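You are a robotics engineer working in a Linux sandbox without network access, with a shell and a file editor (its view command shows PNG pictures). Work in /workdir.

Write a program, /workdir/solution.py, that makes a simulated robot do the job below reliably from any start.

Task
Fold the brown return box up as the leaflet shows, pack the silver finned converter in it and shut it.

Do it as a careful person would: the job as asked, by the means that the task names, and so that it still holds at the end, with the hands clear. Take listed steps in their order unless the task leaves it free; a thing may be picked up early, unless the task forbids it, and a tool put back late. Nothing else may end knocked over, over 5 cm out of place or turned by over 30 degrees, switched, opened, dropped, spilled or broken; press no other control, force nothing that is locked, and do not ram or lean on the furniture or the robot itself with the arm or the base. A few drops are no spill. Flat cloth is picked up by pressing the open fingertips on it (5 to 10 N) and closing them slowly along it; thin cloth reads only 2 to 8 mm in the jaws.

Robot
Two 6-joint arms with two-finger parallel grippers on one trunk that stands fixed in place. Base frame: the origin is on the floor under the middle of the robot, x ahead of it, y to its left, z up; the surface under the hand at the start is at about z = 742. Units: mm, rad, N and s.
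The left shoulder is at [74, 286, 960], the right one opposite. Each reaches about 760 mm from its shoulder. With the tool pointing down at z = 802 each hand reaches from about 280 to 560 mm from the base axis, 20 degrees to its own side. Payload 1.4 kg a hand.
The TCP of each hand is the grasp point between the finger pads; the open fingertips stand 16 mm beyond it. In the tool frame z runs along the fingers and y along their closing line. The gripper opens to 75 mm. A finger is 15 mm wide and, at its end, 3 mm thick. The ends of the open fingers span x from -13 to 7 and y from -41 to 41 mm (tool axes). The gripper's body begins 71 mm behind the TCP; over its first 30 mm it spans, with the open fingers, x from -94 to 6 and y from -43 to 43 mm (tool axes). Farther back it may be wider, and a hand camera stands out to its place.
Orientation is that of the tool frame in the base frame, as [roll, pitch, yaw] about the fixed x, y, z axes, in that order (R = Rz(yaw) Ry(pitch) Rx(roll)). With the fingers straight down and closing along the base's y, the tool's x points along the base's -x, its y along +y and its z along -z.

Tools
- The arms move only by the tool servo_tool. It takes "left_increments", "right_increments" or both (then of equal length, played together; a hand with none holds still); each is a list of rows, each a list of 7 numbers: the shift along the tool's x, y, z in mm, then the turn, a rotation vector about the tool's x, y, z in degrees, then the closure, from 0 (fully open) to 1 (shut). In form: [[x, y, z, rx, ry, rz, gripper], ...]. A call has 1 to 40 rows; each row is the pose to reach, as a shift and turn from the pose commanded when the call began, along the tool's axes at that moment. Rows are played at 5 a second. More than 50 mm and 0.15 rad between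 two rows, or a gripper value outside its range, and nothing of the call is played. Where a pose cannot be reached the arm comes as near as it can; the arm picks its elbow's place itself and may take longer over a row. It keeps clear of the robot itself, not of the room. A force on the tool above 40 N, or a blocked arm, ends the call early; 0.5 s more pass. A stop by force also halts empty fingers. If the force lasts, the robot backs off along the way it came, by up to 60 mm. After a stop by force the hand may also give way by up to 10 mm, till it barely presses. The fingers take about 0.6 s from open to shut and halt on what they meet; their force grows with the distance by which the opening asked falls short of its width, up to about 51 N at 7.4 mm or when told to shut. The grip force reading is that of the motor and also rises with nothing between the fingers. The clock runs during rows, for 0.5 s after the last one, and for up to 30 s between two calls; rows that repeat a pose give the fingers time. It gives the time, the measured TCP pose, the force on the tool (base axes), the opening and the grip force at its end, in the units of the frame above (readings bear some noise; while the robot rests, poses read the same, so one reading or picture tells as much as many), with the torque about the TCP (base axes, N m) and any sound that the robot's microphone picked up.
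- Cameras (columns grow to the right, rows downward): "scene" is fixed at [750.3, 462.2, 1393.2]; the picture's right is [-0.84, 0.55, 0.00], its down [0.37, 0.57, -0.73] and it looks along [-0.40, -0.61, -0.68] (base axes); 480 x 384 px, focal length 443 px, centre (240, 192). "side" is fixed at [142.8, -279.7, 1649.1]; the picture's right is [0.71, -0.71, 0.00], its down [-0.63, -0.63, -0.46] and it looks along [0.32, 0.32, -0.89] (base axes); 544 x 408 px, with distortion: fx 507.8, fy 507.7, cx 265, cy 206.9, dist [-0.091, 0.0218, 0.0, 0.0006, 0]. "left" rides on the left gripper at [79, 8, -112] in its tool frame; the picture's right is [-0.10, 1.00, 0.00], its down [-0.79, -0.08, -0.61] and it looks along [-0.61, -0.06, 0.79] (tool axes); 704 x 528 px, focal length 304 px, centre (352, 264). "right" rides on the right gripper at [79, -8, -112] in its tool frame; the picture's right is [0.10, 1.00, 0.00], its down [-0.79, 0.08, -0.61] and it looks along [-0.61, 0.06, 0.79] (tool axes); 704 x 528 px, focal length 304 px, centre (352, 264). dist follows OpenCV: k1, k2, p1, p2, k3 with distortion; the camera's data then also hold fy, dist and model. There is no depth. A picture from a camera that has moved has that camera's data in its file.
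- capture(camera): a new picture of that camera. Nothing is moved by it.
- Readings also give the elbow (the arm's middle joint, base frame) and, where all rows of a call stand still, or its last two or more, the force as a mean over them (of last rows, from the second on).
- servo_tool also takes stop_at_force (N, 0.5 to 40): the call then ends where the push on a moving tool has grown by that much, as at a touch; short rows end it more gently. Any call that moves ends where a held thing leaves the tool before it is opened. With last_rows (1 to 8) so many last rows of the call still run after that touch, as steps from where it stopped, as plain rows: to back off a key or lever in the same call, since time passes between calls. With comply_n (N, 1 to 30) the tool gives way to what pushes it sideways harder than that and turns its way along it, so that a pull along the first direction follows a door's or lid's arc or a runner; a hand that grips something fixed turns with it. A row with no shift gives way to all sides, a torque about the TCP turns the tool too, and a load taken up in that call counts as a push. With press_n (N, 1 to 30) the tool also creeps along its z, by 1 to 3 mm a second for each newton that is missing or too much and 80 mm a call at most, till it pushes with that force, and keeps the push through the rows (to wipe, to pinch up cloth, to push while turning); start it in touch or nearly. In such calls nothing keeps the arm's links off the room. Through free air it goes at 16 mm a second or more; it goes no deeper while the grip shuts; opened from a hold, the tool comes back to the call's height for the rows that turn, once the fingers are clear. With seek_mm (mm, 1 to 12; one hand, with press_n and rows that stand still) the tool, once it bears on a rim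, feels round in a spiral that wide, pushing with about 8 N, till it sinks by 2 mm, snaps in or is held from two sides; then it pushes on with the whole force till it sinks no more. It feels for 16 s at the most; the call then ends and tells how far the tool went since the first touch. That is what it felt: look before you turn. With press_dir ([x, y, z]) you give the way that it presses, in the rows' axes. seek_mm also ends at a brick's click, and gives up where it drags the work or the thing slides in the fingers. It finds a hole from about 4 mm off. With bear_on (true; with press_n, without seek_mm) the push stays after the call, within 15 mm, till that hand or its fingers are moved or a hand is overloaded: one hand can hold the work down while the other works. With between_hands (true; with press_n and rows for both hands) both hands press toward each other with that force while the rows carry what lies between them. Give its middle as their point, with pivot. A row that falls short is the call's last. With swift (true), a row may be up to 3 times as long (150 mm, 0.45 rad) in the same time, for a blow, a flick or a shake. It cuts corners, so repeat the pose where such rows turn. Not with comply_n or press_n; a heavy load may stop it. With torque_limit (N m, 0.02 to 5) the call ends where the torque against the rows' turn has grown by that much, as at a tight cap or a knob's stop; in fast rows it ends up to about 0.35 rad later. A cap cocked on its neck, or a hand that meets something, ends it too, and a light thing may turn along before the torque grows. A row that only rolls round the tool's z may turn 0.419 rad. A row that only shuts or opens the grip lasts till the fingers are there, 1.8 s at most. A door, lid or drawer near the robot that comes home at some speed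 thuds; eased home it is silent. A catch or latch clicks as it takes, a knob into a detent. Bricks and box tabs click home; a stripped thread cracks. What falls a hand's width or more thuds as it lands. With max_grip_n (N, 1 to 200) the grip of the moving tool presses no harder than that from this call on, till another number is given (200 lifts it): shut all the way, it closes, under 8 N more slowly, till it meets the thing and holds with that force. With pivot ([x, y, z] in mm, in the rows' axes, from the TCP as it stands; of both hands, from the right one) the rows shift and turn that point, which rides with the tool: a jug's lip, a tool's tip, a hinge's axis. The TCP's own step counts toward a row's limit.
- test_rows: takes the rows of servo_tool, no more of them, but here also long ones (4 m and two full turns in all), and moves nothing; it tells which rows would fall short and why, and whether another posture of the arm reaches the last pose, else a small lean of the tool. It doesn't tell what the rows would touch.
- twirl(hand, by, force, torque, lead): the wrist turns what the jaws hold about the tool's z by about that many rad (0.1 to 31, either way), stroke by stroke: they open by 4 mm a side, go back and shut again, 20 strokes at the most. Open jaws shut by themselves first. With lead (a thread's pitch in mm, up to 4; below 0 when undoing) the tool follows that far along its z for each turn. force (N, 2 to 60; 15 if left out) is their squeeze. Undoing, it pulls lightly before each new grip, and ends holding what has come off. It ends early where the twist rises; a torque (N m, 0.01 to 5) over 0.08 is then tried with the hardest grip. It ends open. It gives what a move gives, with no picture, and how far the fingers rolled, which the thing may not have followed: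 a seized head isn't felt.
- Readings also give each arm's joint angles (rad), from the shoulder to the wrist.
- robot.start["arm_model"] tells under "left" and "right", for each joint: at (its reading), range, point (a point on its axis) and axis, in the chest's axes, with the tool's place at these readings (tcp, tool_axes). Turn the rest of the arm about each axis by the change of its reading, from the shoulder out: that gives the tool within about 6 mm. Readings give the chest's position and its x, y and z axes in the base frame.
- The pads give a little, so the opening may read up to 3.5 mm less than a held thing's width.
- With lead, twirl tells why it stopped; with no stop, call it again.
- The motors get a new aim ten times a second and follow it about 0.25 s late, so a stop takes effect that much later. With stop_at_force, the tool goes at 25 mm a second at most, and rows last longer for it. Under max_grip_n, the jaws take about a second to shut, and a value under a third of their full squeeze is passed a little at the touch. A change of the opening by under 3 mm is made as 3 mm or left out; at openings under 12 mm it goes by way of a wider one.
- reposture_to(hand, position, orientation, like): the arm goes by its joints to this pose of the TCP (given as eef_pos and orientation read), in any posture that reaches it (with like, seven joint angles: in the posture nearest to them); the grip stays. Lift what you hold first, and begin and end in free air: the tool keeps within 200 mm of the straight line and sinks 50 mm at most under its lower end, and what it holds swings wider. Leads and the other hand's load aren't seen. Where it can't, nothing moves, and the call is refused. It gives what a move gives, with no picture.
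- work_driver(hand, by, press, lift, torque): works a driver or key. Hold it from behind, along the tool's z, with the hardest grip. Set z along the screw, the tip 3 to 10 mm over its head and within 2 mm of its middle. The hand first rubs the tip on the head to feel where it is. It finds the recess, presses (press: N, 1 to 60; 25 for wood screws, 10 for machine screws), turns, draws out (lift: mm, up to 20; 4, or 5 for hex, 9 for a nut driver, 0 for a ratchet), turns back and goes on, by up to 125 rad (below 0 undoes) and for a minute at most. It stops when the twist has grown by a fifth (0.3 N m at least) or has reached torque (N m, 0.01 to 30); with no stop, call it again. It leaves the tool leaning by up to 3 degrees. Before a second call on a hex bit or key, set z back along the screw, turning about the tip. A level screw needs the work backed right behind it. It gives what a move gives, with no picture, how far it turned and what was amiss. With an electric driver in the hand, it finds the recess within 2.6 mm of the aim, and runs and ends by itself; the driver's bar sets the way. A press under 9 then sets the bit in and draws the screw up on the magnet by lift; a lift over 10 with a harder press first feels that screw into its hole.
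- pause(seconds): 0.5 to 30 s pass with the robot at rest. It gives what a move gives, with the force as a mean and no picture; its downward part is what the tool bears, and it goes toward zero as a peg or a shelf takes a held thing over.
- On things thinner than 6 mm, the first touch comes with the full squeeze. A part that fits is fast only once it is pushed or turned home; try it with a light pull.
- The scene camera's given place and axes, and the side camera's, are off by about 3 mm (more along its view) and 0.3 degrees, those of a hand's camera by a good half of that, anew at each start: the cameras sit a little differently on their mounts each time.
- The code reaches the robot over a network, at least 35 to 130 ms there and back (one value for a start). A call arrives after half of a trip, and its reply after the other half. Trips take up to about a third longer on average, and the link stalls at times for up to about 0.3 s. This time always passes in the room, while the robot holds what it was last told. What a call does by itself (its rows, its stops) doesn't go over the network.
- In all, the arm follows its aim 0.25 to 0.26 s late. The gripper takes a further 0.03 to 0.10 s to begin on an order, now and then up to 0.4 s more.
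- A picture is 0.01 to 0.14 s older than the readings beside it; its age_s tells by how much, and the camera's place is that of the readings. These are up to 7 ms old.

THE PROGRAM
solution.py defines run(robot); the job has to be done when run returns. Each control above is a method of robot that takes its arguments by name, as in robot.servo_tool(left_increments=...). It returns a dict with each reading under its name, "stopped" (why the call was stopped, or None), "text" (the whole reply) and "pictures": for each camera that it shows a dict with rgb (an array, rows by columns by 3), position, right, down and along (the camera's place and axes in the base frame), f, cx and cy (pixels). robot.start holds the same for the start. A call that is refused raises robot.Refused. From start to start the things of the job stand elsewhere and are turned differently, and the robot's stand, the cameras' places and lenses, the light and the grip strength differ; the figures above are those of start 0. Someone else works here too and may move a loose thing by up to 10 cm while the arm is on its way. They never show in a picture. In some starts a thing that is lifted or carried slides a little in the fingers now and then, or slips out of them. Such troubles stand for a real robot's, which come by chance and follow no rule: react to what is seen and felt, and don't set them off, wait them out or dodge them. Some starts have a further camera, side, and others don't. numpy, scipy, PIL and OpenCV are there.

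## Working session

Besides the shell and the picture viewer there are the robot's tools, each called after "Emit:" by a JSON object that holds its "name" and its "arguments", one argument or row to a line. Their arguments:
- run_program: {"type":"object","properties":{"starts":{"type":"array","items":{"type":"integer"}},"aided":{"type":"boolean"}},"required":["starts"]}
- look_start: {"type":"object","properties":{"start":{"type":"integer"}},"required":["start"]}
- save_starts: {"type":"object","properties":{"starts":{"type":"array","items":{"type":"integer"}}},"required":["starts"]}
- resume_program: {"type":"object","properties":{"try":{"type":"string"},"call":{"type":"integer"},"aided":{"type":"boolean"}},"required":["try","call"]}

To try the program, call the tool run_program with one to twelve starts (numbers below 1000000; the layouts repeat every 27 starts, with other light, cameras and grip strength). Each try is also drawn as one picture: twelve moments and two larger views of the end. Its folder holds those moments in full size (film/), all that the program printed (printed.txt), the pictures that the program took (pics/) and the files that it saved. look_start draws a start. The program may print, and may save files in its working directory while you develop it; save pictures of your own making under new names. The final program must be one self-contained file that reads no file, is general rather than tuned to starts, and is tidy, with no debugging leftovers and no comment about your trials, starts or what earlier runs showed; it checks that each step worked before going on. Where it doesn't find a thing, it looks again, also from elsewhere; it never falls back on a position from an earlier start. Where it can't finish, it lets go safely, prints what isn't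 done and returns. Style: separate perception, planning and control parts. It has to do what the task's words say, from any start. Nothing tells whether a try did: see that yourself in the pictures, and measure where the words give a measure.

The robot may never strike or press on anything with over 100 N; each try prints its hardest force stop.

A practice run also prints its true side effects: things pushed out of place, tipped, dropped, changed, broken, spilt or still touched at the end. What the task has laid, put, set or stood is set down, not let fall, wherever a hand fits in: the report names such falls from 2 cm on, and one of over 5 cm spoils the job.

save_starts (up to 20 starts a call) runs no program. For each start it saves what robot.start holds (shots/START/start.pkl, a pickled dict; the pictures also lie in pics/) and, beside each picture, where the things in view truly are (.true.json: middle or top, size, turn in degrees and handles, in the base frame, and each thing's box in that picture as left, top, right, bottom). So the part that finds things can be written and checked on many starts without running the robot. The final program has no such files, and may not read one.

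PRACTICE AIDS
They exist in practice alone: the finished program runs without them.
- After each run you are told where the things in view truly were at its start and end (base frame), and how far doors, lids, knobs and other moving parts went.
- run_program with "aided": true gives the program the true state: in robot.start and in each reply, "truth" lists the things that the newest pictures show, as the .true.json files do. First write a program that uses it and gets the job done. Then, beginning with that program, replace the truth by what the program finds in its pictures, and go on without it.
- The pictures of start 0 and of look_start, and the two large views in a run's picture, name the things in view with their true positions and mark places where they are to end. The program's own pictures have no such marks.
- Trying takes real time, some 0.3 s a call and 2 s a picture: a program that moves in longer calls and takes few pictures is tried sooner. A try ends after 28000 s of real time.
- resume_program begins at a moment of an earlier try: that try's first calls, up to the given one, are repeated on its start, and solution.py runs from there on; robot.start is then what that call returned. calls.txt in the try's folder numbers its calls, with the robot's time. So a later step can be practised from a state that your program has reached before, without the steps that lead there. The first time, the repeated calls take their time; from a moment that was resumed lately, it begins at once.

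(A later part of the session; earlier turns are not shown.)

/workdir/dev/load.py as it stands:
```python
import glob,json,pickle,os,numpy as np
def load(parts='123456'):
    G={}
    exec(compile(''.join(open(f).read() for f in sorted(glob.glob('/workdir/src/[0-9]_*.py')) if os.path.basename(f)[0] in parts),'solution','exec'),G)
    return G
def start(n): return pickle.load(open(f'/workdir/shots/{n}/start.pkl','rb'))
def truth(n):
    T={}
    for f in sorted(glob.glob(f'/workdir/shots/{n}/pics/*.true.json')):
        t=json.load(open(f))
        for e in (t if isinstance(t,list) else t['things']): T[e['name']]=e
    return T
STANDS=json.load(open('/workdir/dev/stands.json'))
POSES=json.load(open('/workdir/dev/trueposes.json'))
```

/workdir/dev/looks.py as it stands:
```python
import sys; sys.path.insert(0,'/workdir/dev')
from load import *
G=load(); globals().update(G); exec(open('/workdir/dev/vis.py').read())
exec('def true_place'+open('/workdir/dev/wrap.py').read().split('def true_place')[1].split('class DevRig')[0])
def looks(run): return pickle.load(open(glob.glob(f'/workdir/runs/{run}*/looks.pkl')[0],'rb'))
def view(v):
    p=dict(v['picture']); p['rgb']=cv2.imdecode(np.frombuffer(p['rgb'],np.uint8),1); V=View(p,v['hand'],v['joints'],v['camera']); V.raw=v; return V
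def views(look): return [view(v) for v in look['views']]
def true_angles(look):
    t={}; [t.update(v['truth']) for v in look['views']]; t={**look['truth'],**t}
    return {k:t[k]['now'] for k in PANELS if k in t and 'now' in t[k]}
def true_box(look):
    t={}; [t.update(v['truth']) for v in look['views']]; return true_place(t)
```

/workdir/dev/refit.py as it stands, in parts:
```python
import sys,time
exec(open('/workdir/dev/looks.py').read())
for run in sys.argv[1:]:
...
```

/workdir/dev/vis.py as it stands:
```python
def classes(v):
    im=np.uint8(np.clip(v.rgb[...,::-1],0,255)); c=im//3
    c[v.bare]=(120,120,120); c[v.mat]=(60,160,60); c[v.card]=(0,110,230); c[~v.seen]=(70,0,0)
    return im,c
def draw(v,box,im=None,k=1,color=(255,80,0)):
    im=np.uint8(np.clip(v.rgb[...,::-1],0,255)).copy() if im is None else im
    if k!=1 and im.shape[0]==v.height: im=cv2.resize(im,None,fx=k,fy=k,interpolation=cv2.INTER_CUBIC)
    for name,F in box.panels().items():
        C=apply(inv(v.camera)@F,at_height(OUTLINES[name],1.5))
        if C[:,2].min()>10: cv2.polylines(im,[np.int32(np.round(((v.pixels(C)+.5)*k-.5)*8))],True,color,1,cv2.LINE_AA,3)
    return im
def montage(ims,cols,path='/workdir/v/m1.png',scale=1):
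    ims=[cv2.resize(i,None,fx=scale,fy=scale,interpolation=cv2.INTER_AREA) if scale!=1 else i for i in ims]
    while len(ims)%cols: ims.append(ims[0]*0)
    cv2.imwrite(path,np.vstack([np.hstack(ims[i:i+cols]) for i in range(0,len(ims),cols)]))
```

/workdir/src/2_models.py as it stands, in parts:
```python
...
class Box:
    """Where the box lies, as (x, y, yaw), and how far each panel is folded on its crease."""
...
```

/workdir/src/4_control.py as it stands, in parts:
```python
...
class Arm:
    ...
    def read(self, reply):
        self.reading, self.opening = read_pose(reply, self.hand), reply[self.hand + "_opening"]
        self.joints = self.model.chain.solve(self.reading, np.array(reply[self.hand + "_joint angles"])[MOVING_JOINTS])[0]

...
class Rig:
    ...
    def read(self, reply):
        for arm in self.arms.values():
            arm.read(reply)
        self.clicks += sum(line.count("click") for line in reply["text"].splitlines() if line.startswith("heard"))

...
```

Emit:
{"name": "run_program", "arguments": {
  "starts": [4,6,12],
  "aided": true
}}

```text
start 4: the program ran to its end; ended at 799 s after 376 calls; force stops 1, the hardest at 40 N; side effects: none; picture: runs/067_start4/film.png
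truly, at the start (base frame, mm): brown return box middle [384.0, 168.0, 741.0], turned -67.0 degrees; silver finned converter middle [461.0, -16.0, 752.0], turned 141.0 degrees; brown return box inside top [385.0, 169.0, 743.0], turned -67.0 degrees; new fan middle [345.0, -509.0, 754.0], turned -86.0 degrees; blue charger middle [355.0, -335.0, 795.0], turned -90.0 degrees; grey finger guard middle [230.0, -385.0, 746.0], turned -92.0 degrees; brown return box left front ear middle [281.0, 235.0, 741.0], turned to -0.0 degrees (shut 90.0, open 0.0); brown return box left side middle [345.0, 261.0, 741.0], turned to 0.0 degrees (shut 90.0, open 0.0); brown return box left back ear middle [407.0, 287.0, 741.0], turned to 0.0 degrees (shut 90.0, open 0.0); brown return box front wall middle [321.0, 142.0, 741.0], turned to -0.0 degrees (shut 90.0, open 0.0); brown return box wall top middle [300.0, 134.0, 741.0], turned to -0.0 degrees (shut 90.0, open 0.0); brown return box inner wall middle [280.0, 125.0, 741.0], turned to 0.0 degrees (shut 90.0, open 0.0); white dust filter middle [230.0, -285.0, 747.0], turned -87.0 degrees; brown return box back wall middle [447.0, 195.0, 741.0], turned to 0.0 degrees (shut 90.0, open 0.0); brown return box left lid wing middle [472.0, 303.0, 741.0], turned to 0.0 degrees (shut 90.0, open 0.0); black test lead middle [344.0, 473.0, 744.0]
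truly, at the end (base frame, mm): brown return box middle [371.0, -4.0, 743.0], turned -10.0 degrees; silver finned converter middle [546.0, -50.0, 752.0], turned -179.0 degrees; brown return box inside top [371.0, -3.0, 745.0], turned -10.0 degrees; brown return box inner wall middle [361.0, -59.0, 786.0], turned to 65.6 degrees (shut 90.0, open 0.0); brown return box wall top middle [358.0, -77.0, 776.0], turned to 41.9 degrees (shut 90.0, open 0.0); brown return box front wall middle [360.0, -65.0, 758.0], turned to 49.9 degrees (shut 90.0, open 0.0); brown return box right front ear middle [425.0, -63.0, 768.0], turned to 82.5 degrees (shut 90.0, open 0.0); brown return box left front ear middle [297.0, -42.0, 767.0], turned to 81.6 degrees (shut 90.0, open 0.0); brown return box right side middle [455.0, -19.0, 763.0], turned to 76.2 degrees (shut 90.0, open 0.0); tray middle [360.0, -160.0, 754.0], turned -90.0 degrees; brown return box left side middle [284.0, 10.0, 760.0], turned to 70.8 degrees (shut 90.0, open 0.0); brown return box left back ear middle [312.0, 52.0, 767.0], turned to 88.9 degrees (shut 90.0, open 0.0); brown return box back wall middle [382.0, 63.0, 743.0], turned to 0.0 degrees (shut 90.0, open 0.0); brown return box right back ear middle [482.0, 36.0, 759.0], turned to -54.7 degrees (shut 90.0, open 0.0); brown return box lid flap middle [402.0, 183.0, 744.0], turned to 0.4 degrees (shut 90.0, open 0.0); brown return box left lid wing middle [304.0, 142.0, 742.0], turned to 0.4 degrees (shut 90.0, open 0.0)
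truly, parts that move: brown return box left front ear turns from 90 (shut) to 0 (open) degrees: -0 at the start, -2.5 to 158.6 on the way, 81.6 at the end; brown return box left side turns from 90 (shut) to 0 (open) degrees: 0 at the start, -0.1 to 135.6 on the way, 70.8 at the end; brown return box left back ear turns from 90 (shut) to 0 (open) degrees: 0 at the start, -100.6 to 155.3 on the way, 88.9 at the end; brown return box front wall turns from 90 (shut) to 0 (open) degrees: -0 at the start, -0 to 92.6 on the way, 49.9 at the end; brown return box wall top turns from 90 (shut) to 0 (open) degrees: -0 at the start, -0 to 82 on the way, 41.9 at the end; brown return box inner wall turns from 90 (shut) to 0 (open) degrees: 0 at the start, 0 to 112.1 on the way, 65.6 at the end; brown return box back wall turns from 90 (shut) to 0 (open) degrees: 0 at the start, -9.2 to 3.8 on the way, 0 at the end; brown return box left lid wing turns from 90 (shut) to 0 (open) degrees: 0 at the start, 0 to 0.5 on the way, 0.4 at the end
misfit 0.02 err [5.6, -3.4, -0.9]  
  look 26 (call 268) [368.3, 68.0, 90.2] misfit 0.02 err [6.0, -5.0, -0.4]  
== 9 turn the box crosswise: ok, attempts 2, call 268, t 564
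  look 27 (call 270) [368.7, 71.3, 89.8] misfit 0.01 err [6.3, -1.7, -0.9] fw 0/1 wt 0/0 iw 0/? 
  look 28 (call 273) [368.0, 71.3, 89.9] misfit 0.04 err [6.8, -2.9, -1.2] ls 70/80 rs 69/83 fw 0/1 wt 0/0 iw 0/? 
  look 29 (call 283) [368.8, 74.0, 90.3] misfit 0.05 err [7.0, -1.6, -0.8] ls 70/81 rs 69/84 fw 33/38 wt 5/1 iw 0/? 
== 10 lift the front wall: ok, attempts 1, call 283, t 595
  look 30 (call 296) [372.5, 73.0, 91.6] misfit 0.05 err [10.7, -2.6, 0.5] ls 70/81 rs 69/84 fw 51/53 wt 35/31 iw 0/11 
== 11 crease the front wall's top: ok, attempts 1, call 296, t 620
   STOP call 308 stopped in row 10 (right hand): the held thing left the tool; the commanded pose is now the measured one
   STOP call 317 stopped in row 2 (right hand): the force on the tool passed its limit at 40 N (the readings are from after the
Trying to roll the inner wall in and lock its tabs: stopped in row 2 (right hand): the force on the tool passed its limit at 40 N (the readings are from after the stop); the commanded pose is now the measured one.
  look 31 (call 327) [367.9, 63.7, 90.8] misfit 0.03 err [5.6, -4.3, -1.0] fw 84/53 wt 37/42 iw 6/66 
== 12 roll the inner wall in and lock its tabs: ok, attempts 1, call 327, t 672
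  look 32 (call 330) [367.9, 61.8, 91.2] misfit 0.01 err [5.5, -6.4, -0.6] lbe -47/-42 fw 84/53 iw 6/66 
  look 33 (call 333) [368.9, 62.8, 91.2] misfit 0.01 err [6.3, -6.0, -0.6] rs 69/79 lfe 88/98 lbe -47/-41 fw 84/62 iw 6/74 
  look 34 (call 340) [376.4, 56.3, 91.2] misfit 0.06 err [11.8, -4.9, 0.7] ls 70/90 rs 69/90 lbe 36/22 fw 84/66 wt 37/52 iw 6/73 
  look 35 (call 347) [382.0, 56.3, 90.4] misfit 0.05 err [15.4, -4.1, 2.2] ls 70/90 rs 69/90 lbe 6/82 fw 84/66 wt 37/54 iw 6/70 
Trying to fold in the left back ear: the fingers missed the card.
  look 36 (call 360) [371.5, 28.2, 86.5] misfit 0.03 err [4.2, -5.8, -0.6] lbe 69/82 fw 84/50 iw 6/66 
  look 37 (call 363) [370.8, 26.7, 86.5] misfit 0.01 err [3.4, -7.3, -0.7] lbe 69/82 rbe -65/-56 fw 84/50 iw 6/66 
  look 38 (call 366) [371.9, 29.2, 87.0] misfit 0.02 err [4.1, -6.6, -0.6] rs 69/82 lbe 69/82 rbe -65/-56 fw 84/55 iw 6/73 
  look 39 (call 373) [378.3, 22.5, 80.7] misfit 0.04 err [9.7, -4.9, 0.8] ls 70/90 rs 69/90 lbe 9/89 rbe -65/-55 fw 84/60 wt 37/54 iw 6/70 
== 13 fold in the left back ear: FAILED, attempts 3, call 373, t 794

start 6: the program ran to its end; ended at 124 s after 71 calls; force stops 0; side effects: none; picture: runs/067_start6/film.png
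truly, at the start (base frame, mm): brown return box middle [496.0, 118.0, 741.0], turned -121.0 degrees; silver finned converter middle [385.0, -67.0, 753.0], turned 74.0 degrees; brown return box inside top [497.0, 117.0, 743.0], turned -121.0 degrees; burnt fan middle [379.0, -180.0, 754.0], turned -96.0 degrees; brown return box right front ear middle [384.0, 68.0, 741.0], turned to -0.0 degrees (shut 90.0, open 0.0); brown return box right side middle [444.0, 32.0, 741.0], turned to 0.0 degrees (shut 90.0, open 0.0); brown return box inner wall middle [399.0, 176.0, 741.0], turned to 0.0 degrees (shut 90.0, open 0.0); white dust filter middle [379.0, -285.0, 747.0], turned -87.0 degrees; tray middle [509.0, -160.0, 754.0], turned -90.0 degrees; brown return box wall top middle [418.0, 165.0, 741.0], turned to -0.0 degrees (shut 90.0, open 0.0); brown return box right back ear middle [501.0, -3.0, 741.0], turned to 0.0 degrees (shut 90.0, open 0.0); brown return box front wall middle [437.0, 153.0, 741.0], turned to -0.0 degrees (shut 90.0, open 0.0); brown return box left front ear middle [488.0, 240.0, 741.0], turned to -0.0 degrees (shut 90.0, open 0.0); brown return box right lid wing middle [563.0, -28.0, 741.0], turned to 0.0 degrees (shut 90.0, open 0.0); brown return box left side middle [548.0, 204.0, 741.0], turned to 0.0 degrees (shut 90.0, open 0.0); blue charger middle [504.0, -335.0, 795.0], turned -90.0 degrees
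truly, at the end (base frame, mm): brown return box middle [496.0, 118.0, 741.0], turned -121.0 degrees; silver finned converter middle [385.0, -67.0, 753.0], turned 74.0 degrees; brown return box inside top [497.0, 117.0, 743.0], turned -121.0 degrees; brown return box inner wall middle [399.0, 176.0, 741.0], turned to 0.0 degrees (shut 90.0, open 0.0); brown return box wall top middle [418.0, 165.0, 741.0], turned to -0.0 degrees (shut 90.0, open 0.0); brown return box front wall middle [437.0, 153.0, 741.0], turned to -0.0 degrees (shut 90.0, open 0.0); brown return box right front ear middle [384.0, 68.0, 741.0], turned to -0.0 degrees (shut 90.0, open 0.0); brown return box right side middle [444.0, 32.0, 741.0], turned to 0.0 degrees (shut 90.0, open 0.0); brown return box left front ear middle [488.0, 240.0, 741.0], turned to -0.0 degrees (shut 90.0, open 0.0); brown return box left side middle [548.0, 204.0, 741.0], turned to 0.0 degrees (shut 90.0, open 0.0); brown return box back wall middle [554.0, 83.0, 741.0], turned to 0.0 degrees (shut 90.0, open 0.0); brown return box right back ear middle [501.0, -3.0, 741.0], turned to 0.0 degrees (shut 90.0, open 0.0); brown return box left back ear middle [605.0, 169.0, 741.0], turned to 0.0 degrees (shut 90.0, open 0.0); brown return box lid middle [608.0, 50.0, 741.0], turned to 0.0 degrees (shut 90.0, open 0.0); brown return box right lid wing middle [563.0, -28.0, 741.0], turned to 0.0 degrees (shut 90.0, open 0.0); brown return box left lid wing middle [656.0, 126.0, 741.0], turned to 0.0 degrees (shut 90.0, open 0.0)
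truly, parts that move: brown return box right front ear turns from 90 (shut) to 0 (open) degrees: -0 at the start, -0 to -0 on the way, -0 at the end; brown return box right side turns from 90 (shut) to 0 (open) degrees: 0 at the start, 0 to 0 on the way, 0 at the end; brown return box inner wall turns from 90 (shut) to 0 (open) degrees: 0 at the start, 0 to 0 on the way, 0 at the end; brown return box wall top turns from 90 (shut) to 0 (open) degrees: -0 at the start, -0 to -0 on the way, -0 at the end; brown return box right back ear turns from 90 (shut) to 0 (open) degrees: 0 at the start, 0 to 0 on the way, 0 at the end; brown return box front wall turns from 90 (shut) to 0 (open) degrees: -0 at the start, -0 to -0 on the way, -0 at the end; brown return box left front ear turns from 90 (shut) to 0 (open) degrees: -0 at the start, -0 to -0 on the way, -0 at the end; brown return box right lid wing turns from 90 (shut) to 0 (open) degrees: 0 at the start, 0 to 0 on the way, 0 at the end
Trying to find the blank and calibrate the arms on it: the right hand cannot reach there.
Trying to find the blank and calibrate the arms on it: the right hand cannot reach there.
Trying to find the blank and calibrate the arms on it: the right hand cannot reach there.
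Trying to find the blank and calibrate the arms on it: the right hand cannot reach there.
== 0 find the blank and calibrate the arms on it: FAILED, attempts 3, call 71, t 124

start 12: the program ran to its end; ended at 369 s after 208 calls; force stops 0; side effects: none; picture: runs/067_start12/film.png
truly, at the start (base frame, mm): brown return box middle [310.0, 163.0, 741.0], turned -64.0 degrees; silver finned converter middle [240.0, -25.0, 752.0], turned 63.0 degrees; brown return box inside top [312.0, 163.0, 743.0], turned -64.0 degrees; brown return box right front ear middle [291.0, 42.0, 741.0], turned to -0.0 degrees (shut 90.0, open 0.0); brown return box right side middle [353.0, 72.0, 741.0], turned to 0.0 degrees (shut 90.0, open 0.0); brown return box left side middle [267.0, 253.0, 741.0], turned to 0.0 degrees (shut 90.0, open 0.0); brown return box wall top middle [228.0, 124.0, 741.0], turned to -0.0 degrees (shut 90.0, open 0.0); brown return box inner wall middle [208.0, 114.0, 741.0], turned to 0.0 degrees (shut 90.0, open 0.0); brown return box left back ear middle [328.0, 282.0, 741.0], turned to 0.0 degrees (shut 90.0, open 0.0); brown return box front wall middle [248.0, 133.0, 741.0], turned to -0.0 degrees (shut 90.0, open 0.0); brown return box left front ear middle [204.0, 223.0, 741.0], turned to -0.0 degrees (shut 90.0, open 0.0); brown return box left lid wing middle [392.0, 302.0, 741.0], turned to 0.0 degrees (shut 90.0, open 0.0); brown return box back wall middle [372.0, 192.0, 741.0], turned to 0.0 degrees (shut 90.0, open 0.0); brown return box right back ear middle [414.0, 101.0, 741.0], turned to 0.0 degrees (shut 90.0, open 0.0); burnt fan middle [229.0, -180.0, 754.0], turned -96.0 degrees; tray middle [360.0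, -160.0, 754.0], turned -90.0 degrees
truly, at the end (base frame, mm): brown return box middle [310.0, 163.0, 741.0], turned -64.0 degrees; silver finned converter middle [240.0, -25.0, 752.0], turned 63.0 degrees; brown return box inside top [312.0, 163.0, 743.0], turned -64.0 degrees; brown return box right front ear middle [291.0, 42.0, 741.0], turned to -0.0 degrees (shut 90.0, open 0.0); brown return box left back ear middle [328.0, 282.0, 741.0], turned to 0.0 degrees (shut 90.0, open 0.0); brown return box left lid wing middle [392.0, 302.0, 741.0], turned to 0.0 degrees (shut 90.0, open 0.0); brown return box left side middle [267.0, 253.0, 741.0], turned to 0.0 degrees (shut 90.0, open 0.0); brown return box right side middle [353.0, 72.0, 741.0], turned to 0.0 degrees (shut 90.0, open 0.0); black test lead middle [345.0, 473.0, 744.0]; brown return box right back ear middle [414.0, 101.0, 741.0], turned to 0.0 degrees (shut 90.0, open 0.0); brown return box left front ear middle [204.0, 223.0, 741.0], turned to -0.0 degrees (shut 90.0, open 0.0); brown return box front wall middle [248.0, 133.0, 741.0], turned to -0.0 degrees (shut 90.0, open 0.0); tray middle [360.0, -160.0, 754.0], turned -90.0 degrees; brown return box wall top middle [228.0, 124.0, 741.0], turned to -0.0 degrees (shut 90.0, open 0.0); brown return box back wall middle [372.0, 192.0, 741.0], turned to 0.0 degrees (shut 90.0, open 0.0); brown return box inner wall middle [208.0, 114.0, 741.0], turned to 0.0 degrees (shut 90.0, open 0.0)
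truly, parts that move: brown return box right front ear turns from 90 (shut) to 0 (open) degrees: -0 at the start, -0 to -0 on the way, -0 at the end; brown return box right side turns from 90 (shut) to 0 (open) degrees: 0 at the start, 0 to 0 on the way, 0 at the end; brown return box left side turns from 90 (shut) to 0 (open) degrees: 0 at the start, 0 to 0 on the way, 0 at the end; brown return box wall top turns from 90 (shut) to 0 (open) degrees: -0 at the start, -0 to -0 on the way, -0 at the end; brown return box inner wall turns from 90 (shut) to 0 (open) degrees: 0 at the start, 0 to 0 on the way, 0 at the end; brown return box left back ear turns from 90 (shut) to 0 (open) degrees: 0 at the start, 0 to 0 on the way, 0 at the end; brown return box front wall turns from 90 (shut) to 0 (open) degrees: -0 at the start, -0 to -0 on the way, -0 at the end; brown return box left front ear turns from 90 (shut) to 0 (open) degrees: -0 at the start, -0 to -0 on the way, -0 at the end
score 1.62 true ([240.0, -25.0, 752.0], 63.0, 0)
  converter 6 [597.0, -152.6, -90.0] score 1.28 true ([240.0, -25.0, 752.0], 63.0, 0)
  converter 7 [617.2, -31.4, -36.0] score 1.89 true ([240.0, -25.0, 752.0], 63.0, 0)
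Trying to put the converter out of the way: the converter is out of reach.
  look 8 (call 128) [301.1, 169.7, 25.9] misfit 0.01 err [-8.9, 7.1, 0.3]  
  converter 9 [607.0, -22.9, -30.0] score 1.60 true ([240.0, -25.0, 752.0], 63.0, 0)
  converter 10 [597.0, -152.6, -90.0] score 1.32 true ([240.0, -25.0, 752.0], 63.0, 0)
  converter 11 [614.7, -28.9, -37.0] score 1.90 true ([240.0, -25.0, 752.0], 63.0, 0)
Trying to put the converter out of the way: the converter is out of reach.
  look 12 (call 144) [301.1, 169.1, 25.9] misfit 0.01 err [-8.9, 6.5, 0.3]  
  converter 13 [606.2, -22.0, -31.0] score 1.62 true ([240.0, -25.0, 752.0], 63.0, 0)
  converter 14 [597.0, -152.6, -90.0] score 1.28 true ([240.0, -25.0, 752.0], 63.0, 0)
  converter 15 [614.8, -29.7, -36.0] score 1.92 true ([240.0, -25.0, 752.0], 63.0, 0)
Trying to put the converter out of the way: the converter is out of reach.
  look 16 (call 160) [301.8, 169.5, 25.9] misfit 0.01 err [-8.2, 6.9, 0.3]  
  converter 17 [607.5, -23.2, -30.0] score 1.61 true ([240.0, -25.0, 752.0], 63.0, 0)
  converter 18 [597.0, -152.6, -90.0] score 1.32 true ([240.0, -25.0, 752.0], 63.0, 0)
  converter 19 [614.8, -29.7, -36.0] score 1.91 true ([240.0, -25.0, 752.0], 63.0, 0)
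Trying to put the converter out of the way: the converter is out of reach.
  look 20 (call 176) [301.5, 169.2, 25.9] misfit 0.01 err [-8.5, 6.6, 0.3]  
  converter 21 [607.5, -23.2, -30.0] score 1.63 true ([240.0, -25.0, 752.0], 63.0, 0)
  converter 22 [597.0, -152.6, -90.0] score 1.34 true ([240.0, -25.0, 752.0], 63.0, 0)
  converter 23 [614.7, -28.9, -37.0] score 1.91 true ([240.0, -25.0, 752.0], 63.0, 0)
Trying to put the converter out of the way: the converter is out of reach.
  look 24 (call 192) [301.2, 169.5, 25.9] misfit 0.01 err [-8.8, 6.9, 0.3]  
  converter 25 [608.1, -24.5, -30.0] score 1.63 true ([240.0, -25.0, 752.0], 63.0, 0)
  converter 26 [597.0, -152.6, -90.0] score 1.31 true ([240.0, -25.0, 752.0], 63.0, 0)
  converter 27 [613.6, -28.8, -36.0] score 1.91 true ([240.0, -25.0, 752.0], 63.0, 0)
Trying to put the converter out of the way: the converter is out of reach.
  look 28 (call 208) [301.2, 169.2, 25.9] misfit 0.01 err [-8.8, 6.6, 0.3]  
== 1 put the converter out of the way: FAILED, attempts 6, call 208, t 368
```

```bash
cd /workdir; for r in runs/067*; do echo $r; ls -l --time-style=full-iso $r | awk '{print $7,$9}' | sort | sed -n '2p;$p'; done; ls -l --time-style=full-iso runs/067_start4/state_*.pkl | awk '{print $7,$9}' | sort; cat runs/067_start4/printed.txt | cut -c1-170 | head -48; head -12 runs/067_start12/printed.txt
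```

```text
runs/067_start12
00:00:00.000000000 calls.txt
17:45:56.001274762 film
runs/067_start4
00:00:00.000000000 calls.txt
17:59:20.433238636 film
runs/067_start6
00:00:00.000000000 calls.txt
17:37:50.889296548 film
17:39:26.289651550 runs/067_start4/state_0.pkl
17:40:58.309288131 runs/067_start4/state_1.pkl
17:42:11.574024465 runs/067_start4/state_2.pkl
17:43:15.055712036 runs/067_start4/state_3.pkl
17:44:35.953347539 runs/067_start4/state_4.pkl
17:46:06.414077747 runs/067_start4/state_5.pkl
17:47:04.286740815 runs/067_start4/state_6.pkl
17:49:23.899487020 runs/067_start4/state_7.pkl
17:50:08.273263432 runs/067_start4/state_8.pkl
17:51:40.131672771 runs/067_start4/state_9.pkl
17:52:41.479459242 runs/067_start4/state_10.pkl
17:53:29.431956609 runs/067_start4/state_11.pkl
17:55:09.669956659 runs/067_start4/state_12.pkl
  sightings 40 misses [2.3, 3.8, 6.2]
  strip [155.8, 635.8, -104.3, 335.7] {'left': [0.4, 0.6, -0.1, -2.6, -1.0, -1.2, 2.4, -1.6, 14.9], 'right': [-1.0, -0.3, 0.9, -0.5, -0.7, -2.6, 0.6, 0.4, 14.9]}
  look 1 (call 100) [389.0, 162.0, 21.7] misfit 0.01 err [5.4, -6.4, -0.8]  
== 0 find the blank and calibrate the arms on it: ok, attempts 1, call 100, t 184
  converter 2 [471.3, -30.5, -40.0] score 2.59 true ([461.0, -16.0, 752.0], 141.0, 0)
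  converter 3 [471.4, -24.1, -39.0] score 2.69 true ([461.0, -16.0, 752.0], 141.0, 0)
  converter 4 [559.0, -69.6, -1.0] score 2.87 true ([546.0, -50.0, 752.0], -179.0, 0)
  look 5 (call 130) [388.2, 163.2, 21.7] misfit 0.01 err [4.6, -5.2, -0.8]  
== 1 put the converter out of the way: ok, attempts 1, call 130, t 237
  look 6 (call 141) [370.2, 95.3, 6.7] misfit 0.01 err [5.2, -5.1, -1.0]  
  look 7 (call 152) [359.8, 92.8, 3.6] misfit 0.01 err [3.2, -4.2, -1.0]  
== 2 lay the blank straight: ok, attempts 2, call 152, t 281
  look 8 (call 154) [360.2, 92.0, 3.9] misfit 0.01 err [3.6, -5.0, -0.7] ls 0/1 
  look 9 (call 157) [360.5, 92.0, 3.9] misfit 0.01 err [3.9, -5.2, -0.7] ls 0/1 
  look 10 (call 168) [360.5, 93.2, 3.6] misfit 0.01 err [4.3, -4.8, -1.0] ls 69/70 
== 3 fold up the left side: ok, attempts 1, call 168, t 314
  look 11 (call 174) [363.0, 93.2, 3.6] misfit 0.01 err [6.2, -5.2, -0.8] rs 2/0 
  look 12 (call 177) [362.4, 93.2, 3.6] misfit 0.01 err [5.6, -5.2, -0.8] rs 2/0 
  look 13 (call 188) [362.7, 92.0, 3.4] misfit 0.01 err [5.7, -5.8, -1.4] rs 69/70 
== 4 fold up the right side: ok, attempts 1, call 188, t 358
  look 14 (call 193) [362.7, 91.3, 3.4] misfit 0.01 err [5.4, -5.7, -1.2] rs 69/70 rfe 0/-1 
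  look 15 (call 196) [362.7, 91.3, 3.4] misfit 0.01 err [5.4, -5.7, -1.2] rs 69/70 rfe 0/-1 
  look 16 (call 203) [363.5, 90.9, 3.6] misfit 0.01 err [5.5, -5.1, -1.3] rs 69/70 rfe 88/85 
== 5 fold in the right front ear: ok, attempts 1, call 203, t 398
  look 17 (call 210) [363.8, 90.9, 3.7] misfit 0.01 err [5.8, -5.1, -1.2] rs 69/83 rbe -65/-74 
== 6 prop the right side on its back ear: ok, attempts 1, call 210, t 425
  look 18 (call 216) [361.6, 89.8, 3.7] misfit 0.01 err [3.8, -6.2, -0.9] ls 69/70 lfe 0/-1 
  look 19 (call 219) [361.6, 92.4, 3.0] misfit 0.01 err [5.6, -3.4, -1.2] ls 69/70 rs 69/83 lfe 0/-1 
  look 20 (call 226) [361.6, 92.1, 3.0] misfit 0.01 err [5.8, -4.5, -0.9] ls 69/70 rs 69/82 lfe 46/46 
  look 21 (call 233) [360.1, 91.3, 3.7] misfit 0.01 err [5.1, -4.3, -0.4] ls 69/71 rs 69/83 lfe 88/85 
== 7 fold in the left front ear: ok, attempts 2, call 233, t 489
  look 22 (call 240) [359.4, 92.0, 3.7] misfit 0.01 err [4.4, -4.2, -0.4] ls 70/82 rs 69/83 lbe -46/-54 
== 8 prop the left side on its back ear: ok, attempts 1, call 240, t 509
  look 23 (call 246) [361.4, 92.0, 3.7] misfit 0.01 err [6.4, -4.2, -0.4]  
  look 24 (call 256) [364.2, 72.4, 70.5] misfit 0.02 err [5.6, -3.4, -0.9]  
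  look 25 (call 258) [364.2, 72.4, 70.5] misfit 0.02 err [5.6, -3.4, -0.9]  
  look 26 (call 268) [368.3, 68.0, 90.2] misfit 0.02 err [6.0, -5.0, -0.4]  
== 9 turn the box crosswise: ok, attempts 2, call 268, t 564
  look 27 (call 270) [368.7, 71.3, 89.8] misfit 0.01 err [6.3, -1.7, -0.9] fw 0/1 wt 0/0 iw 0/? 
  look 28 (call 273) [368.0, 71.3, 89.9] misfit 0.04 err [6.8, -2.9, -1.2] ls 70/80 rs 69/83 fw 0/1 wt 0/0 iw 0/? 
  look 29 (call 283) [368.8, 74.0, 90.3] misfit 0.05 err [7.0, -1.6, -0.8] ls 70/81 rs 69/84 fw 33/38 wt 5/1 iw 0/? 
== 10 lift the front wall: ok, attempts 1, call 283, t 595
  look 30 (call 296) [372.5, 73.0, 91.6] misfit 0.05 err [10.7, -2.6, 0.5] ls 70/81 rs 69/84 fw 51/53 wt 35/31 iw 0/11 
== 11 crease the front wall's top: ok, attempts 1, call 296, t 620
   STOP call 308 stopped in row 10 (right hand): the held thing left the tool; the commanded pose is now the measured one
   STOP call 317 stopped in row 2 (right hand): the force on the tool passed its limit at 40 N (the readings are from after the
Trying to roll the inner wall in and lock its tabs: stopped in row 2 (right hand): the force on the tool passed its limit at 40 N (the readings are from after the stop); 
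  look 31 (call 327) [367.9, 63.7, 90.8] misfit 0.03 err [5.6, -4.3, -1.0] fw 84/53 wt 37/42 iw 6/66 
  sightings 44 misses [2.4, 4.4, 5.2]
  strip [143.6, 593.6, -89.1, 345.9] {'left': [-0.3, 0.1, 0.5, 1.4, 1.0, -3.5, 0.5, -0.1, 16.7], 'right': [0.2, 0.3, 0.7, -0.7, -1.2, 4.2, 0.9, -0.9, 13.1]}
  look 1 (call 100) [301.1, 169.1, 26.1] misfit 0.01 err [-8.9, 6.5, 0.4]  
== 0 find the blank and calibrate the arms on it: ok, attempts 1, call 100, t 176
  converter 2 [597.0, -152.6, -90.0] score 1.24 true ([240.0, -25.0, 752.0], 63.0, 0)
  converter 3 [614.7, -28.9, -37.0] score 1.90 true ([240.0, -25.0, 752.0], 63.0, 0)
Trying to put the converter out of the way: the converter is out of reach.
  look 4 (call 112) [301.8, 169.4, 26.1] misfit 0.01 err [-8.2, 6.8, 0.4]  
  converter 5 [606.2, -22.0, -31.0] score 1.62 true ([240.0, -25.0, 752.0], 63.0, 0)
  converter 6 [597.0, -152.6, -90.0] score 1.28 true ([240.0, -25.0, 752.0], 63.0, 0)
  converter 7 [617.2, -31.4, -36.0] score 1.89 true ([240.0, -25.0, 752.0], 63.0, 0)
Trying to put the converter out of the way: the converter is out of reach.
```

```bash
cd /workdir; awk '$1>=270 && $1<=330' runs/067_start4/trace.txt | cut -c1-200
```

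```text
271 l aim (34 12 16) is (34 10 17) open 0.0 F[0.1 -0.1 1.6] o[0.3 0.2 -0.7] | [362.4, 73.0, 90.7] ls74 rs76 lfe85 rfe85 lbe-40 rbe-66
272 l aim (34 12 5) is (35 12 4) open 0.0 F[-1.6 -0.8 27.8] o[0.3 1.1 -0.4] | [361.2, 74.2, 91.1] ls80 rs83 lfe85 rfe85 lbe-38 rbe-68
274 r aim (-139 12 70) is (-142 13 72) open 40.0 F[-1.7 -1.8 0.8] o[-1.3 -0.3 27.6] | [361.2, 74.2, 91.1] ls80 rs83 lfe85 rfe85 lbe-38 rbe-68
275 r aim (-138 12 14) is (-138 11 19) open 40.0 F[0.7 0.0 1.2] o[-0.6 -0.1 27.8] | [361.4, 74.2, 90.9] ls80 rs83 lfe85 rfe85 lbe-38 rbe-68
276 r aim (-136 12 1) is (-140 14 0) open 40.0 F[-1.0 -0.9 2.1] o[-1.5 -0.1 27.9] | [361.4, 74.2, 90.9] ls80 rs83 lfe85 rfe85 lbe-38 rbe-68
277 r aim (-127 12 0) is (-130 14 0) open 40.9 F[-1.6 -14.8 3.7] o[-0.7 1.0 28.1] | [361.4, 74.2, 90.9] ls80 rs83 lfe85 rfe85 lbe-38 rbe-68
278 r aim (-124 12 23) is (-122 13 28) open 40.7 F[1.9 -8.3 1.9] o[-1.3 0.4 28.4] | [361.8, 75.2, 91.1] ls81 rs83 lfe85 rfe85 lbe-39 rbe-69 fw10 wt12 iw11
279 r aim (-106 12 51) is (-100 13 59) open 40.2 F[-0.1 -5.6 0.6] o[-0.9 -0.4 28.5] | [361.8, 75.4, 91.1] ls81 rs84 lfe85 rfe85 lbe-39 rbe-69 fw38 wt12 iw11
280 r aim (-60 12 62) is (-54 11 68) open 40.0 F[-2.4 -3.9 -0.1] o[-2.3 -0.2 28.4] | [361.8, 75.6, 91.1] ls81 rs84 lfe88 rfe88 lbe-39 rbe-69 fw82 wt7 iw6
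281 r aim (-160 12 100) is (-161 14 97) open 40.0 F[3.9 3.0 -1.1] o[-1.5 0.2 28.0] | [361.8, 75.6, 91.1] ls81 rs84 lfe85 rfe86 lbe-39 rbe-69 fw38
282 r aim (-165 10 165) is (-166 9 163) open 0.0 F[0.4 0.8 0.2] o[-1.1 -0.1 27.6] | [361.8, 75.6, 91.1] ls81 rs84 lfe85 rfe86 lbe-39 rbe-69 fw38
284 r aim (-155 12 90) is (-156 13 91) open 15.2 F[-3.2 -0.3 1.3] o[-0.8 -0.4 28.3] | [361.8, 75.4, 91.1] ls81 rs84 lfe85 rfe86 lbe-39 rbe-69 fw38
285 r aim (-94 12 48) is (-88 12 53) open 34.0 F[-0.4 -1.4 -1.3] o[-0.5 -0.1 27.5] | [361.8, 75.4, 91.1] ls81 rs84 lfe85 rfe86 lbe-39 rbe-69 fw58 wt2
286 r aim (-53 12 70) is (-53 12 70) open 34.0 F[-1.1 -2.6 0.5] o[-1.1 -0.5 28.8] | [361.8, 75.4, 91.1] ls81 rs84 lfe89 rfe89 lbe-39 rbe-69 fw88 wt4 iw3
287 r aim (-43 12 69) is (-44 13 70) open 33.8 F[-2.2 -4.9 0.2] o[-1.5 -0.3 28.7] | [361.8, 75.4, 91.1] ls81 rs83 lfe92 rfe93 lbe-39 rbe-69 fw91 wt10 iw8
288 r aim (-33 12 65) is (-33 13 66) open 36.8 F[0.3 -4.9 3.2] o[-1.1 0.1 27.6] | [361.8, 75.6, 91.1] ls80 rs83 lfe105 rfe116 lbe-39 rbe-69 fw93 wt23 iw12
289 r aim (-24 12 58) is (-26 12 60) open 36.8 F[0.4 -3.1 4.4] o[-1.7 -0.3 27.9] | [361.8, 75.6, 91.1] ls80 rs83 lfe105 rfe116 lbe-39 rbe-69 fw93 wt40 iw12
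290 r aim (-23 12 57) is (-24 12 57) open 37.0 F[-1.6 -2.9 4.6] o[-1.4 0.1 27.8] | [361.8, 75.6, 91.1] ls80 rs83 lfe105 rfe116 lbe-39 rbe-69 fw92 wt45 iw12
291 r aim (-18 12 49) is (-20 12 50) open 37.0 F[-2.1 -3.1 5.3] o[0.0 0.2 28.0] | [361.8, 75.6, 91.1] ls81 rs84 lfe103 rfe112 lbe-39 rbe-69 fw92 wt60 iw13
292 r aim (-16 12 44) is (-20 12 47) open 37.3 F[-3.3 -2.4 9.8] o[-1.5 0.7 28.4] | [361.8, 75.6, 91.1] ls81 rs84 lfe103 rfe111 lbe-40 rbe-69 fw92 wt60 iw20
293 r aim (-14 12 43) is (-19 12 44) open 37.0 F[-1.4 -3.6 9.3] o[-0.1 0.3 28.4] | [361.8, 75.6, 91.1] ls82 rs84 lfe102 rfe109 lbe-40 rbe-69 fw92 wt60 iw28
294 r aim (-110 12 100) is (-111 16 96) open 34.0 F[-0.6 1.0 -1.5] o[-1.3 -0.8 27.5] | [361.8, 75.6, 91.1] ls81 rs84 lfe85 rfe86 lbe-40 rbe-69 fw53 wt31 iw11
295 r aim (-165 11 165) is (-163 13 162) open 0.0 F[-0.3 0.2 -1.3] o[-2.3 -0.6 27.7] | [361.8, 75.6, 91.1] ls81 rs84 lfe85 rfe86 lbe-40 rbe-69 fw53 wt31 iw11
297 r aim (-109 12 98) is (-110 11 102) open 42.1 F[0.2 0.4 0.8] o[-0.8 -0.1 28.1] | [361.8, 75.6, 91.1] ls81 rs84 lfe85 rfe86 lbe-40 rbe-69 fw53 wt31 iw11
298 r aim (-44 12 64) is (-45 14 66) open 42.1 F[-1.8 -2.6 0.9] o[-1.0 -0.5 27.5] | [361.8, 75.6, 91.1] ls81 rs84 lfe86 rfe87 lbe-40 rbe-69 fw76 wt36 iw11
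299 r aim (-29 12 59) is (-28 14 59) open 42.1 F[-1.5 -1.8 2.1] o[-0.6 -1.4 27.3] | [361.8, 75.6, 91.1] ls81 rs84 lfe90 rfe89 lbe-40 rbe-69 fw87 wt44 iw14
300 r aim (-22 12 53) is (-23 13 54) open 42.1 F[-1.9 -1.9 3.8] o[-1.4 0.2 27.7] | [361.8, 75.6, 91.1] ls81 rs84 lfe96 rfe94 lbe-40 rbe-69 fw90 wt50 iw17
301 r aim (-18 12 46) is (-20 13 44) open 42.1 F[-1.4 -1.0 6.0] o[-0.8 -0.7 28.6] | [361.8, 75.6, 91.1] ls82 rs84 lfe101 rfe97 lbe-40 rbe-68 fw91 wt63 iw25
302 r aim (-16 11 47) is (-20 13 43) open 42.1 F[-4.0 -3.3 6.2] o[-1.5 -0.2 27.6] | [361.8, 75.6, 91.1] ls82 rs84 lfe101 rfe97 lbe-40 rbe-68 fw91 wt63 iw26
303 r aim (-14 11 42) is (-20 12 41) open 39.6 F[-1.8 -1.2 6.7] o[-1.0 0.5 27.6] | [361.8, 75.4, 91.1] ls84 rs84 lfe101 rfe99 lbe-40 rbe-68 fw91 wt66 iw28
304 r aim (-11 10 39) is (-19 13 40) open 39.3 F[-1.8 -2.3 8.5] o[-1.7 -0.1 28.1] | [361.8, 75.4, 91.1] ls84 rs84 lfe101 rfe101 lbe-40 rbe-68 fw91 wt66 iw30
305 r aim (-11 10 30) is (-23 12 36) open 36.8 F[-2.2 -0.4 8.7] o[-1.2 0.0 28.5] | [361.8, 75.4, 91.1] ls84 rs84 lfe100 rfe99 lbe-40 rbe-68 fw91 wt63 iw44
306 r aim (-8 10 26) is (-29 15 15) open 36.6 F[-4.8 -3.9 4.4] o[-0.7 -0.7 28.5] | [361.8, 75.4, 91.1] ls88 rs88 lfe89 rfe89 lbe-40 rbe-68 fw87 wt82 iw69
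307 r aim (-52 12 8) is (-51 16 2) open 30.4 F[-2.4 -4.4 1.6] o[-1.6 -0.3 28.1] | [361.8, 75.4, 91.1] ls87 rs87 lfe90 rfe90 lbe-40 rbe-68 fw88 wt78 iw66
308 r aim (-45 16 4) is (-45 16 4) open 14.0 F[-0.2 -0.5 -0.7] o[2.9 -0.3 -1.5] | [361.8, 75.6, 91.6] ls87 rs87 lfe90 rfe90 lbe-40 rbe-68 fw89 wt69 iw104
309 l aim (33 15 5) is (36 15 4) open 0.0 F[-0.7 -1.8 29.6] o[0.0 1.1 -0.8] | [361.8, 76.0, 91.3] ls87 rs87 lfe90 rfe90 lbe-40 rbe-68 fw89 wt69 iw104
310 r aim (-51 12 9) is (-53 16 4) open 14.0 F[-4.0 -3.2 -3.4] o[-1.6 -1.1 29.3] | [361.8, 76.0, 91.3] ls87 rs87 lfe90 rfe90 lbe-40 rbe-68 fw89 wt69 iw104
311 r aim (-46 12 19) is (-47 15 12) open 14.0 F[1.0 0.0 -4.0] o[-1.4 -2.6 28.9] | [362.0, 75.8, 91.6] ls87 rs87 lfe89 rfe89 lbe-40 rbe-68 fw89 wt67 iw104
312 r aim (-46 12 18) is (-48 14 12) open 8.5 F[2.2 1.6 0.6] o[-1.9 -0.8 28.7] | [362.2, 75.8, 91.6] ls88 rs88 lfe90 rfe90 lbe-40 rbe-68 fw90 wt69 iw111
313 r aim (-46 12 6) is (-48 14 12) open 8.5 F[-0.5 -1.1 16.8] o[-1.1 -2.2 27.2] | [362.2, 75.8, 91.6] ls88 rs88 lfe90 rfe90 lbe-40 rbe-68 fw90 wt69 iw111
314 r aim (-46 12 19) is (-46 12 13) open 15.2 F[3.8 3.6 -5.9] o[-1.9 -0.8 29.4] | [362.2, 76.0, 91.3] ls87 rs87 lfe89 rfe89 lbe-40 rbe-68 fw89 wt65 iw104
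315 r aim (-46 12 18) is (-47 13 15) open 8.5 F[-2.8 -2.4 -0.1] o[-1.3 -0.8 29.2] | [362.2, 75.8, 91.6] ls88 rs88 lfe90 rfe90 lbe-40 rbe-68 fw90 wt68 iw112
316 r aim (-46 12 6) is (-48 13 15) open 8.5 F[0.4 0.6 25.1] o[-1.6 -2.4 28.2] | [362.2, 76.0, 91.3] ls88 rs88 lfe90 rfe90 lbe-40 rbe-68 fw90 wt68 iw112
317 r aim (-48 13 4) is (-48 13 4) open 15.0 F[0.7 -0.8 0.3] o[0.8 -0.6 -0.6] | [360.4, 73.2, 91.8] ls87 rs87 lfe89 rfe89 lbe-40 rbe-68 fw89 wt67 iw104
318 r aim (-48 13 4) is (-46 12 4) open 15.0 F[-0.5 -1.0 0.5] o[0.8 -0.4 0.2] | [361.4, 74.2, 91.8] ls87 rs87 lfe89 rfe89 lbe-40 rbe-68 fw89 wt67 iw104
319 r aim (-48 13 4) is (-45 11 3) open 23.9 F[1.0 1.7 1.2] o[1.0 -0.3 0.4] | [361.4, 74.0, 92.0] ls87 rs87 lfe89 rfe89 lbe-40 rbe-68 fw88 wt63 iw97
320 r aim (-48 12 105) is (-48 12 96) open 23.9 F[-4.5 -4.5 -0.3] o[0.2 0.1 -0.4] | [362.0, 68.0, 92.2] ls79 rs82 lfe85 rfe86 lbe-41 rbe-68 fw53 wt42 iw66
321 l aim (30 21 9) is (35 17 3) open 0.0 F[0.3 -0.6 1.0] o[-1.1 -1.4 -0.9] | [362.0, 68.0, 92.2] ls79 rs82 lfe85 rfe86 lbe-41 rbe-68 fw53 wt42 iw66
322 l aim (30 21 9) is (35 17 3) open 0.0 F[-0.1 -0.2 0.6] o[-0.9 -0.8 -0.5] | [362.0, 68.0, 92.2] ls79 rs82 lfe85 rfe86 lbe-41 rbe-68 fw53 wt42 iw66
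323 l aim (62 19 105) is (64 19 96) open 0.0 F[-1.5 -0.4 -1.7] o[-1.7 -1.8 -1.3] | [362.4, 68.2, 91.8] ls74 rs77 lfe85 rfe85 lbe-42 rbe-68 fw53 wt42 iw66
324 r aim (-165 14 165) is (-162 15 158) open 0.0 F[2.0 0.4 -0.5] o[-0.1 1.0 -0.8] | [362.4, 68.2, 91.8] ls74 rs77 lfe85 lbe-42 rbe-68 fw53 wt42 iw66
325 l aim (165 6 165) is (160 9 161) open 0.0 F[-0.7 -0.6 -1.2] o[1.9 1.9 -0.1] | [362.3, 68.0, 91.8] lfe85 rfe85 lbe-42 fw53 wt42 iw66
328 l aim (165 8 165) is (162 10 163) open 0.0 F[0.7 -0.2 -0.1] o[2.2 1.0 0.7] | [362.3, 68.0, 91.8] lfe85 rfe85 lbe-42 fw53 wt42 iw66
329 r aim (-35 -10 107) is (-35 -13 104) open 0.0 F[1.2 0.0 -0.1] o[2.0 -0.1 -0.3] | [362.4, 68.2, 91.8] ls74 rs77 lfe85 rfe85 lbe-42 rbe-68 fw53 wt42 iw66
```

```bash
cd /workdir; cut -c1-220 runs/044*/printed.txt | tail -22; echo; cut -c1-220 runs/045*/printed.txt | tail -22; grep -n "click" dev/e1[4-9].py | head -20
```

```text
roll 68 k1 o42 r -29.3 12.4 59.4 F 2.3 -0.2 -3.5 |lfe=89 rfe=89 fw=86 wt=49 iw=4| 
roll 76 k0 o42 r -22.1 12.7 54.3 F 1.6 -0.0 -4.3 |lfe=96 rfe=96 fw=91 wt=56 iw=6| 
roll 90 k0 o43 r -18.6 12.2 45.3 F 0.2 0.2 -6.8 |ls=85 rs=85 lfe=100 rfe=99 wt=71 iw=12| 
roll 104 k1 o40 r -19.4 10.6 40.2 F 0.1 -0.0 -10.7 |ls=87 rs=87 lfe=101 rfe=101 wt=80 iw=14| 
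roll 120 k1 o37 r -25.7 12.3 18.9 F -2.0 0.3 -7.9 |ls=90 rs=90 lfe=90 rfe=90 fw=88 wt=98 iw=46| 
down r -48.9 13.2 2.4 F -1.0 -0.5 -2.9 |wt=97 iw=50| 
squeeze 15.1 r -49.0 12.9 4.0 F -0.6 -0.4 2.2 |ls=87 rs=87 wt=73 iw=97| 
== roll call 104 t=257
grip 8 14.8 r -42.3 13.0 6.3 F -0.9 -0.4 5.7 |bw=3| 384 62 91 1
push 14.8 r -42.1 11.7 4.6 F -0.7 -0.1 -7.3 || 384 62 91 0
grip 16 9.0 r -45.2 12.7 4.7 F -0.5 -0.1 6.5 |fw=90 wt=70 iw=110| 384 62 91 1
push 9.0 r -44.7 11.9 4.4 F -0.3 0.0 -14.9 |bw=2 wt=77 iw=104| 384 62 91 0
grip 9.2 r -44.9 12.3 4.8 F -0.3 -0.1 1.2 || 384 62 91 1
over l -43.5 59.6 48.4 F -2.6 -0.8 -1.7 |iw=103| 384 61 91 0
press l -41.7 59.6 40.1 F -2.1 -0.4 -4.2 |bw=0 wt=78| 385 61 91 1
press l -41.3 58.4 39.7 F -2.1 -0.1 -10.4 || 385 60 91 1
  NOTE heard: click, click
press l -40.8 59.0 39.3 F -2.1 -0.0 -16.1 |wt=81 iw=100| 
press l -38.8 61.5 35.5 F -2.0 0.4 -24.1 || 
off l 20.2 58.4 78.1 F 1.1 0.8 0.7 |wt=82 iw=99| 
off r -60.5 13.2 64.1 F 0.1 -0.1 1.9 |iw=98 l=1| 385 60 91 0
== click call 120 t=283

lift 13.2 r -43.3 12.7 13.5 F -0.6 -0.3 4.2 |ls=87 rs=87 lfe=90 rfe=90 lbe=-53 rbe=-63 fw=89 bw=2 wt=72 iw=100| 384 62 91 0
grip 16 9.8 r -44.7 11.9 13.8 F -0.5 -0.0 1.7 |wt=70 iw=109| 
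  NOTE heard: click, click
push 8.7 r -44.3 11.2 4.3 F -0.1 0.0 -15.8 |ls=88 rs=88 wt=83 iw=98| 
off r -48.1 13.1 65.0 F 0.2 -0.0 1.7 |iw=97| 
== click call 109 t=267
dev/e14.py:68:def click(g):
dev/e14.py:75:        if 'click' in g.last['text']: break
dev/e14.py:77:STAGES = [drag, left_side, right_side, ears, turn, front_up, bend, roll, click]
dev/e15.py:68:def click(g):
dev/e15.py:75:        if 'click' in g.last['text']: break
dev/e16.py:68:def click(g):
dev/e16.py:75:        if 'click' in g.last['text']: break
dev/e17.py:68:def click(g):
dev/e17.py:75:        if 'click' in g.last['text']: break
dev/e18.py:1:START, FROM = 1, ('045_start1', 'click')
dev/e18.py:68:def click(g):
dev/e18.py:75:        if 'click' in g.last['text']: break
dev/e18.py:77:STAGES = [drag, left_side, right_side, ears, turn, front_up, bend, roll, click]
dev/e19.py:68:def click(g):
dev/e19.py:75:        if 'click' in g.last['text']: break
dev/e19.py:77:STAGES = [drag, left_side, right_side, ears, turn, front_up, bend, roll, click]
```

```bash
cd /workdir; cat > dev/show.py <<'E'
import sys
exec(open('/workdir/dev/looks.py').read())
L=looks(sys.argv[1]); ims=[]
for i in map(int,sys.argv[2:]):
    l=L[i]
    for v in views(l)[-4:]:
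        im=draw(v,Box(*l.get('after',l.get('before')))) if ('after' in l or 'before' in l) else classes(v)[0]
        cv2.putText(im,'%d %s'%(i,v.hand),(5,520),0,0.7,(0,255,255),2); ims.append(im)
montage(ims,2)
E
python3 dev/show.py 067_start4 28 30 31
```

```text
(no output)
```

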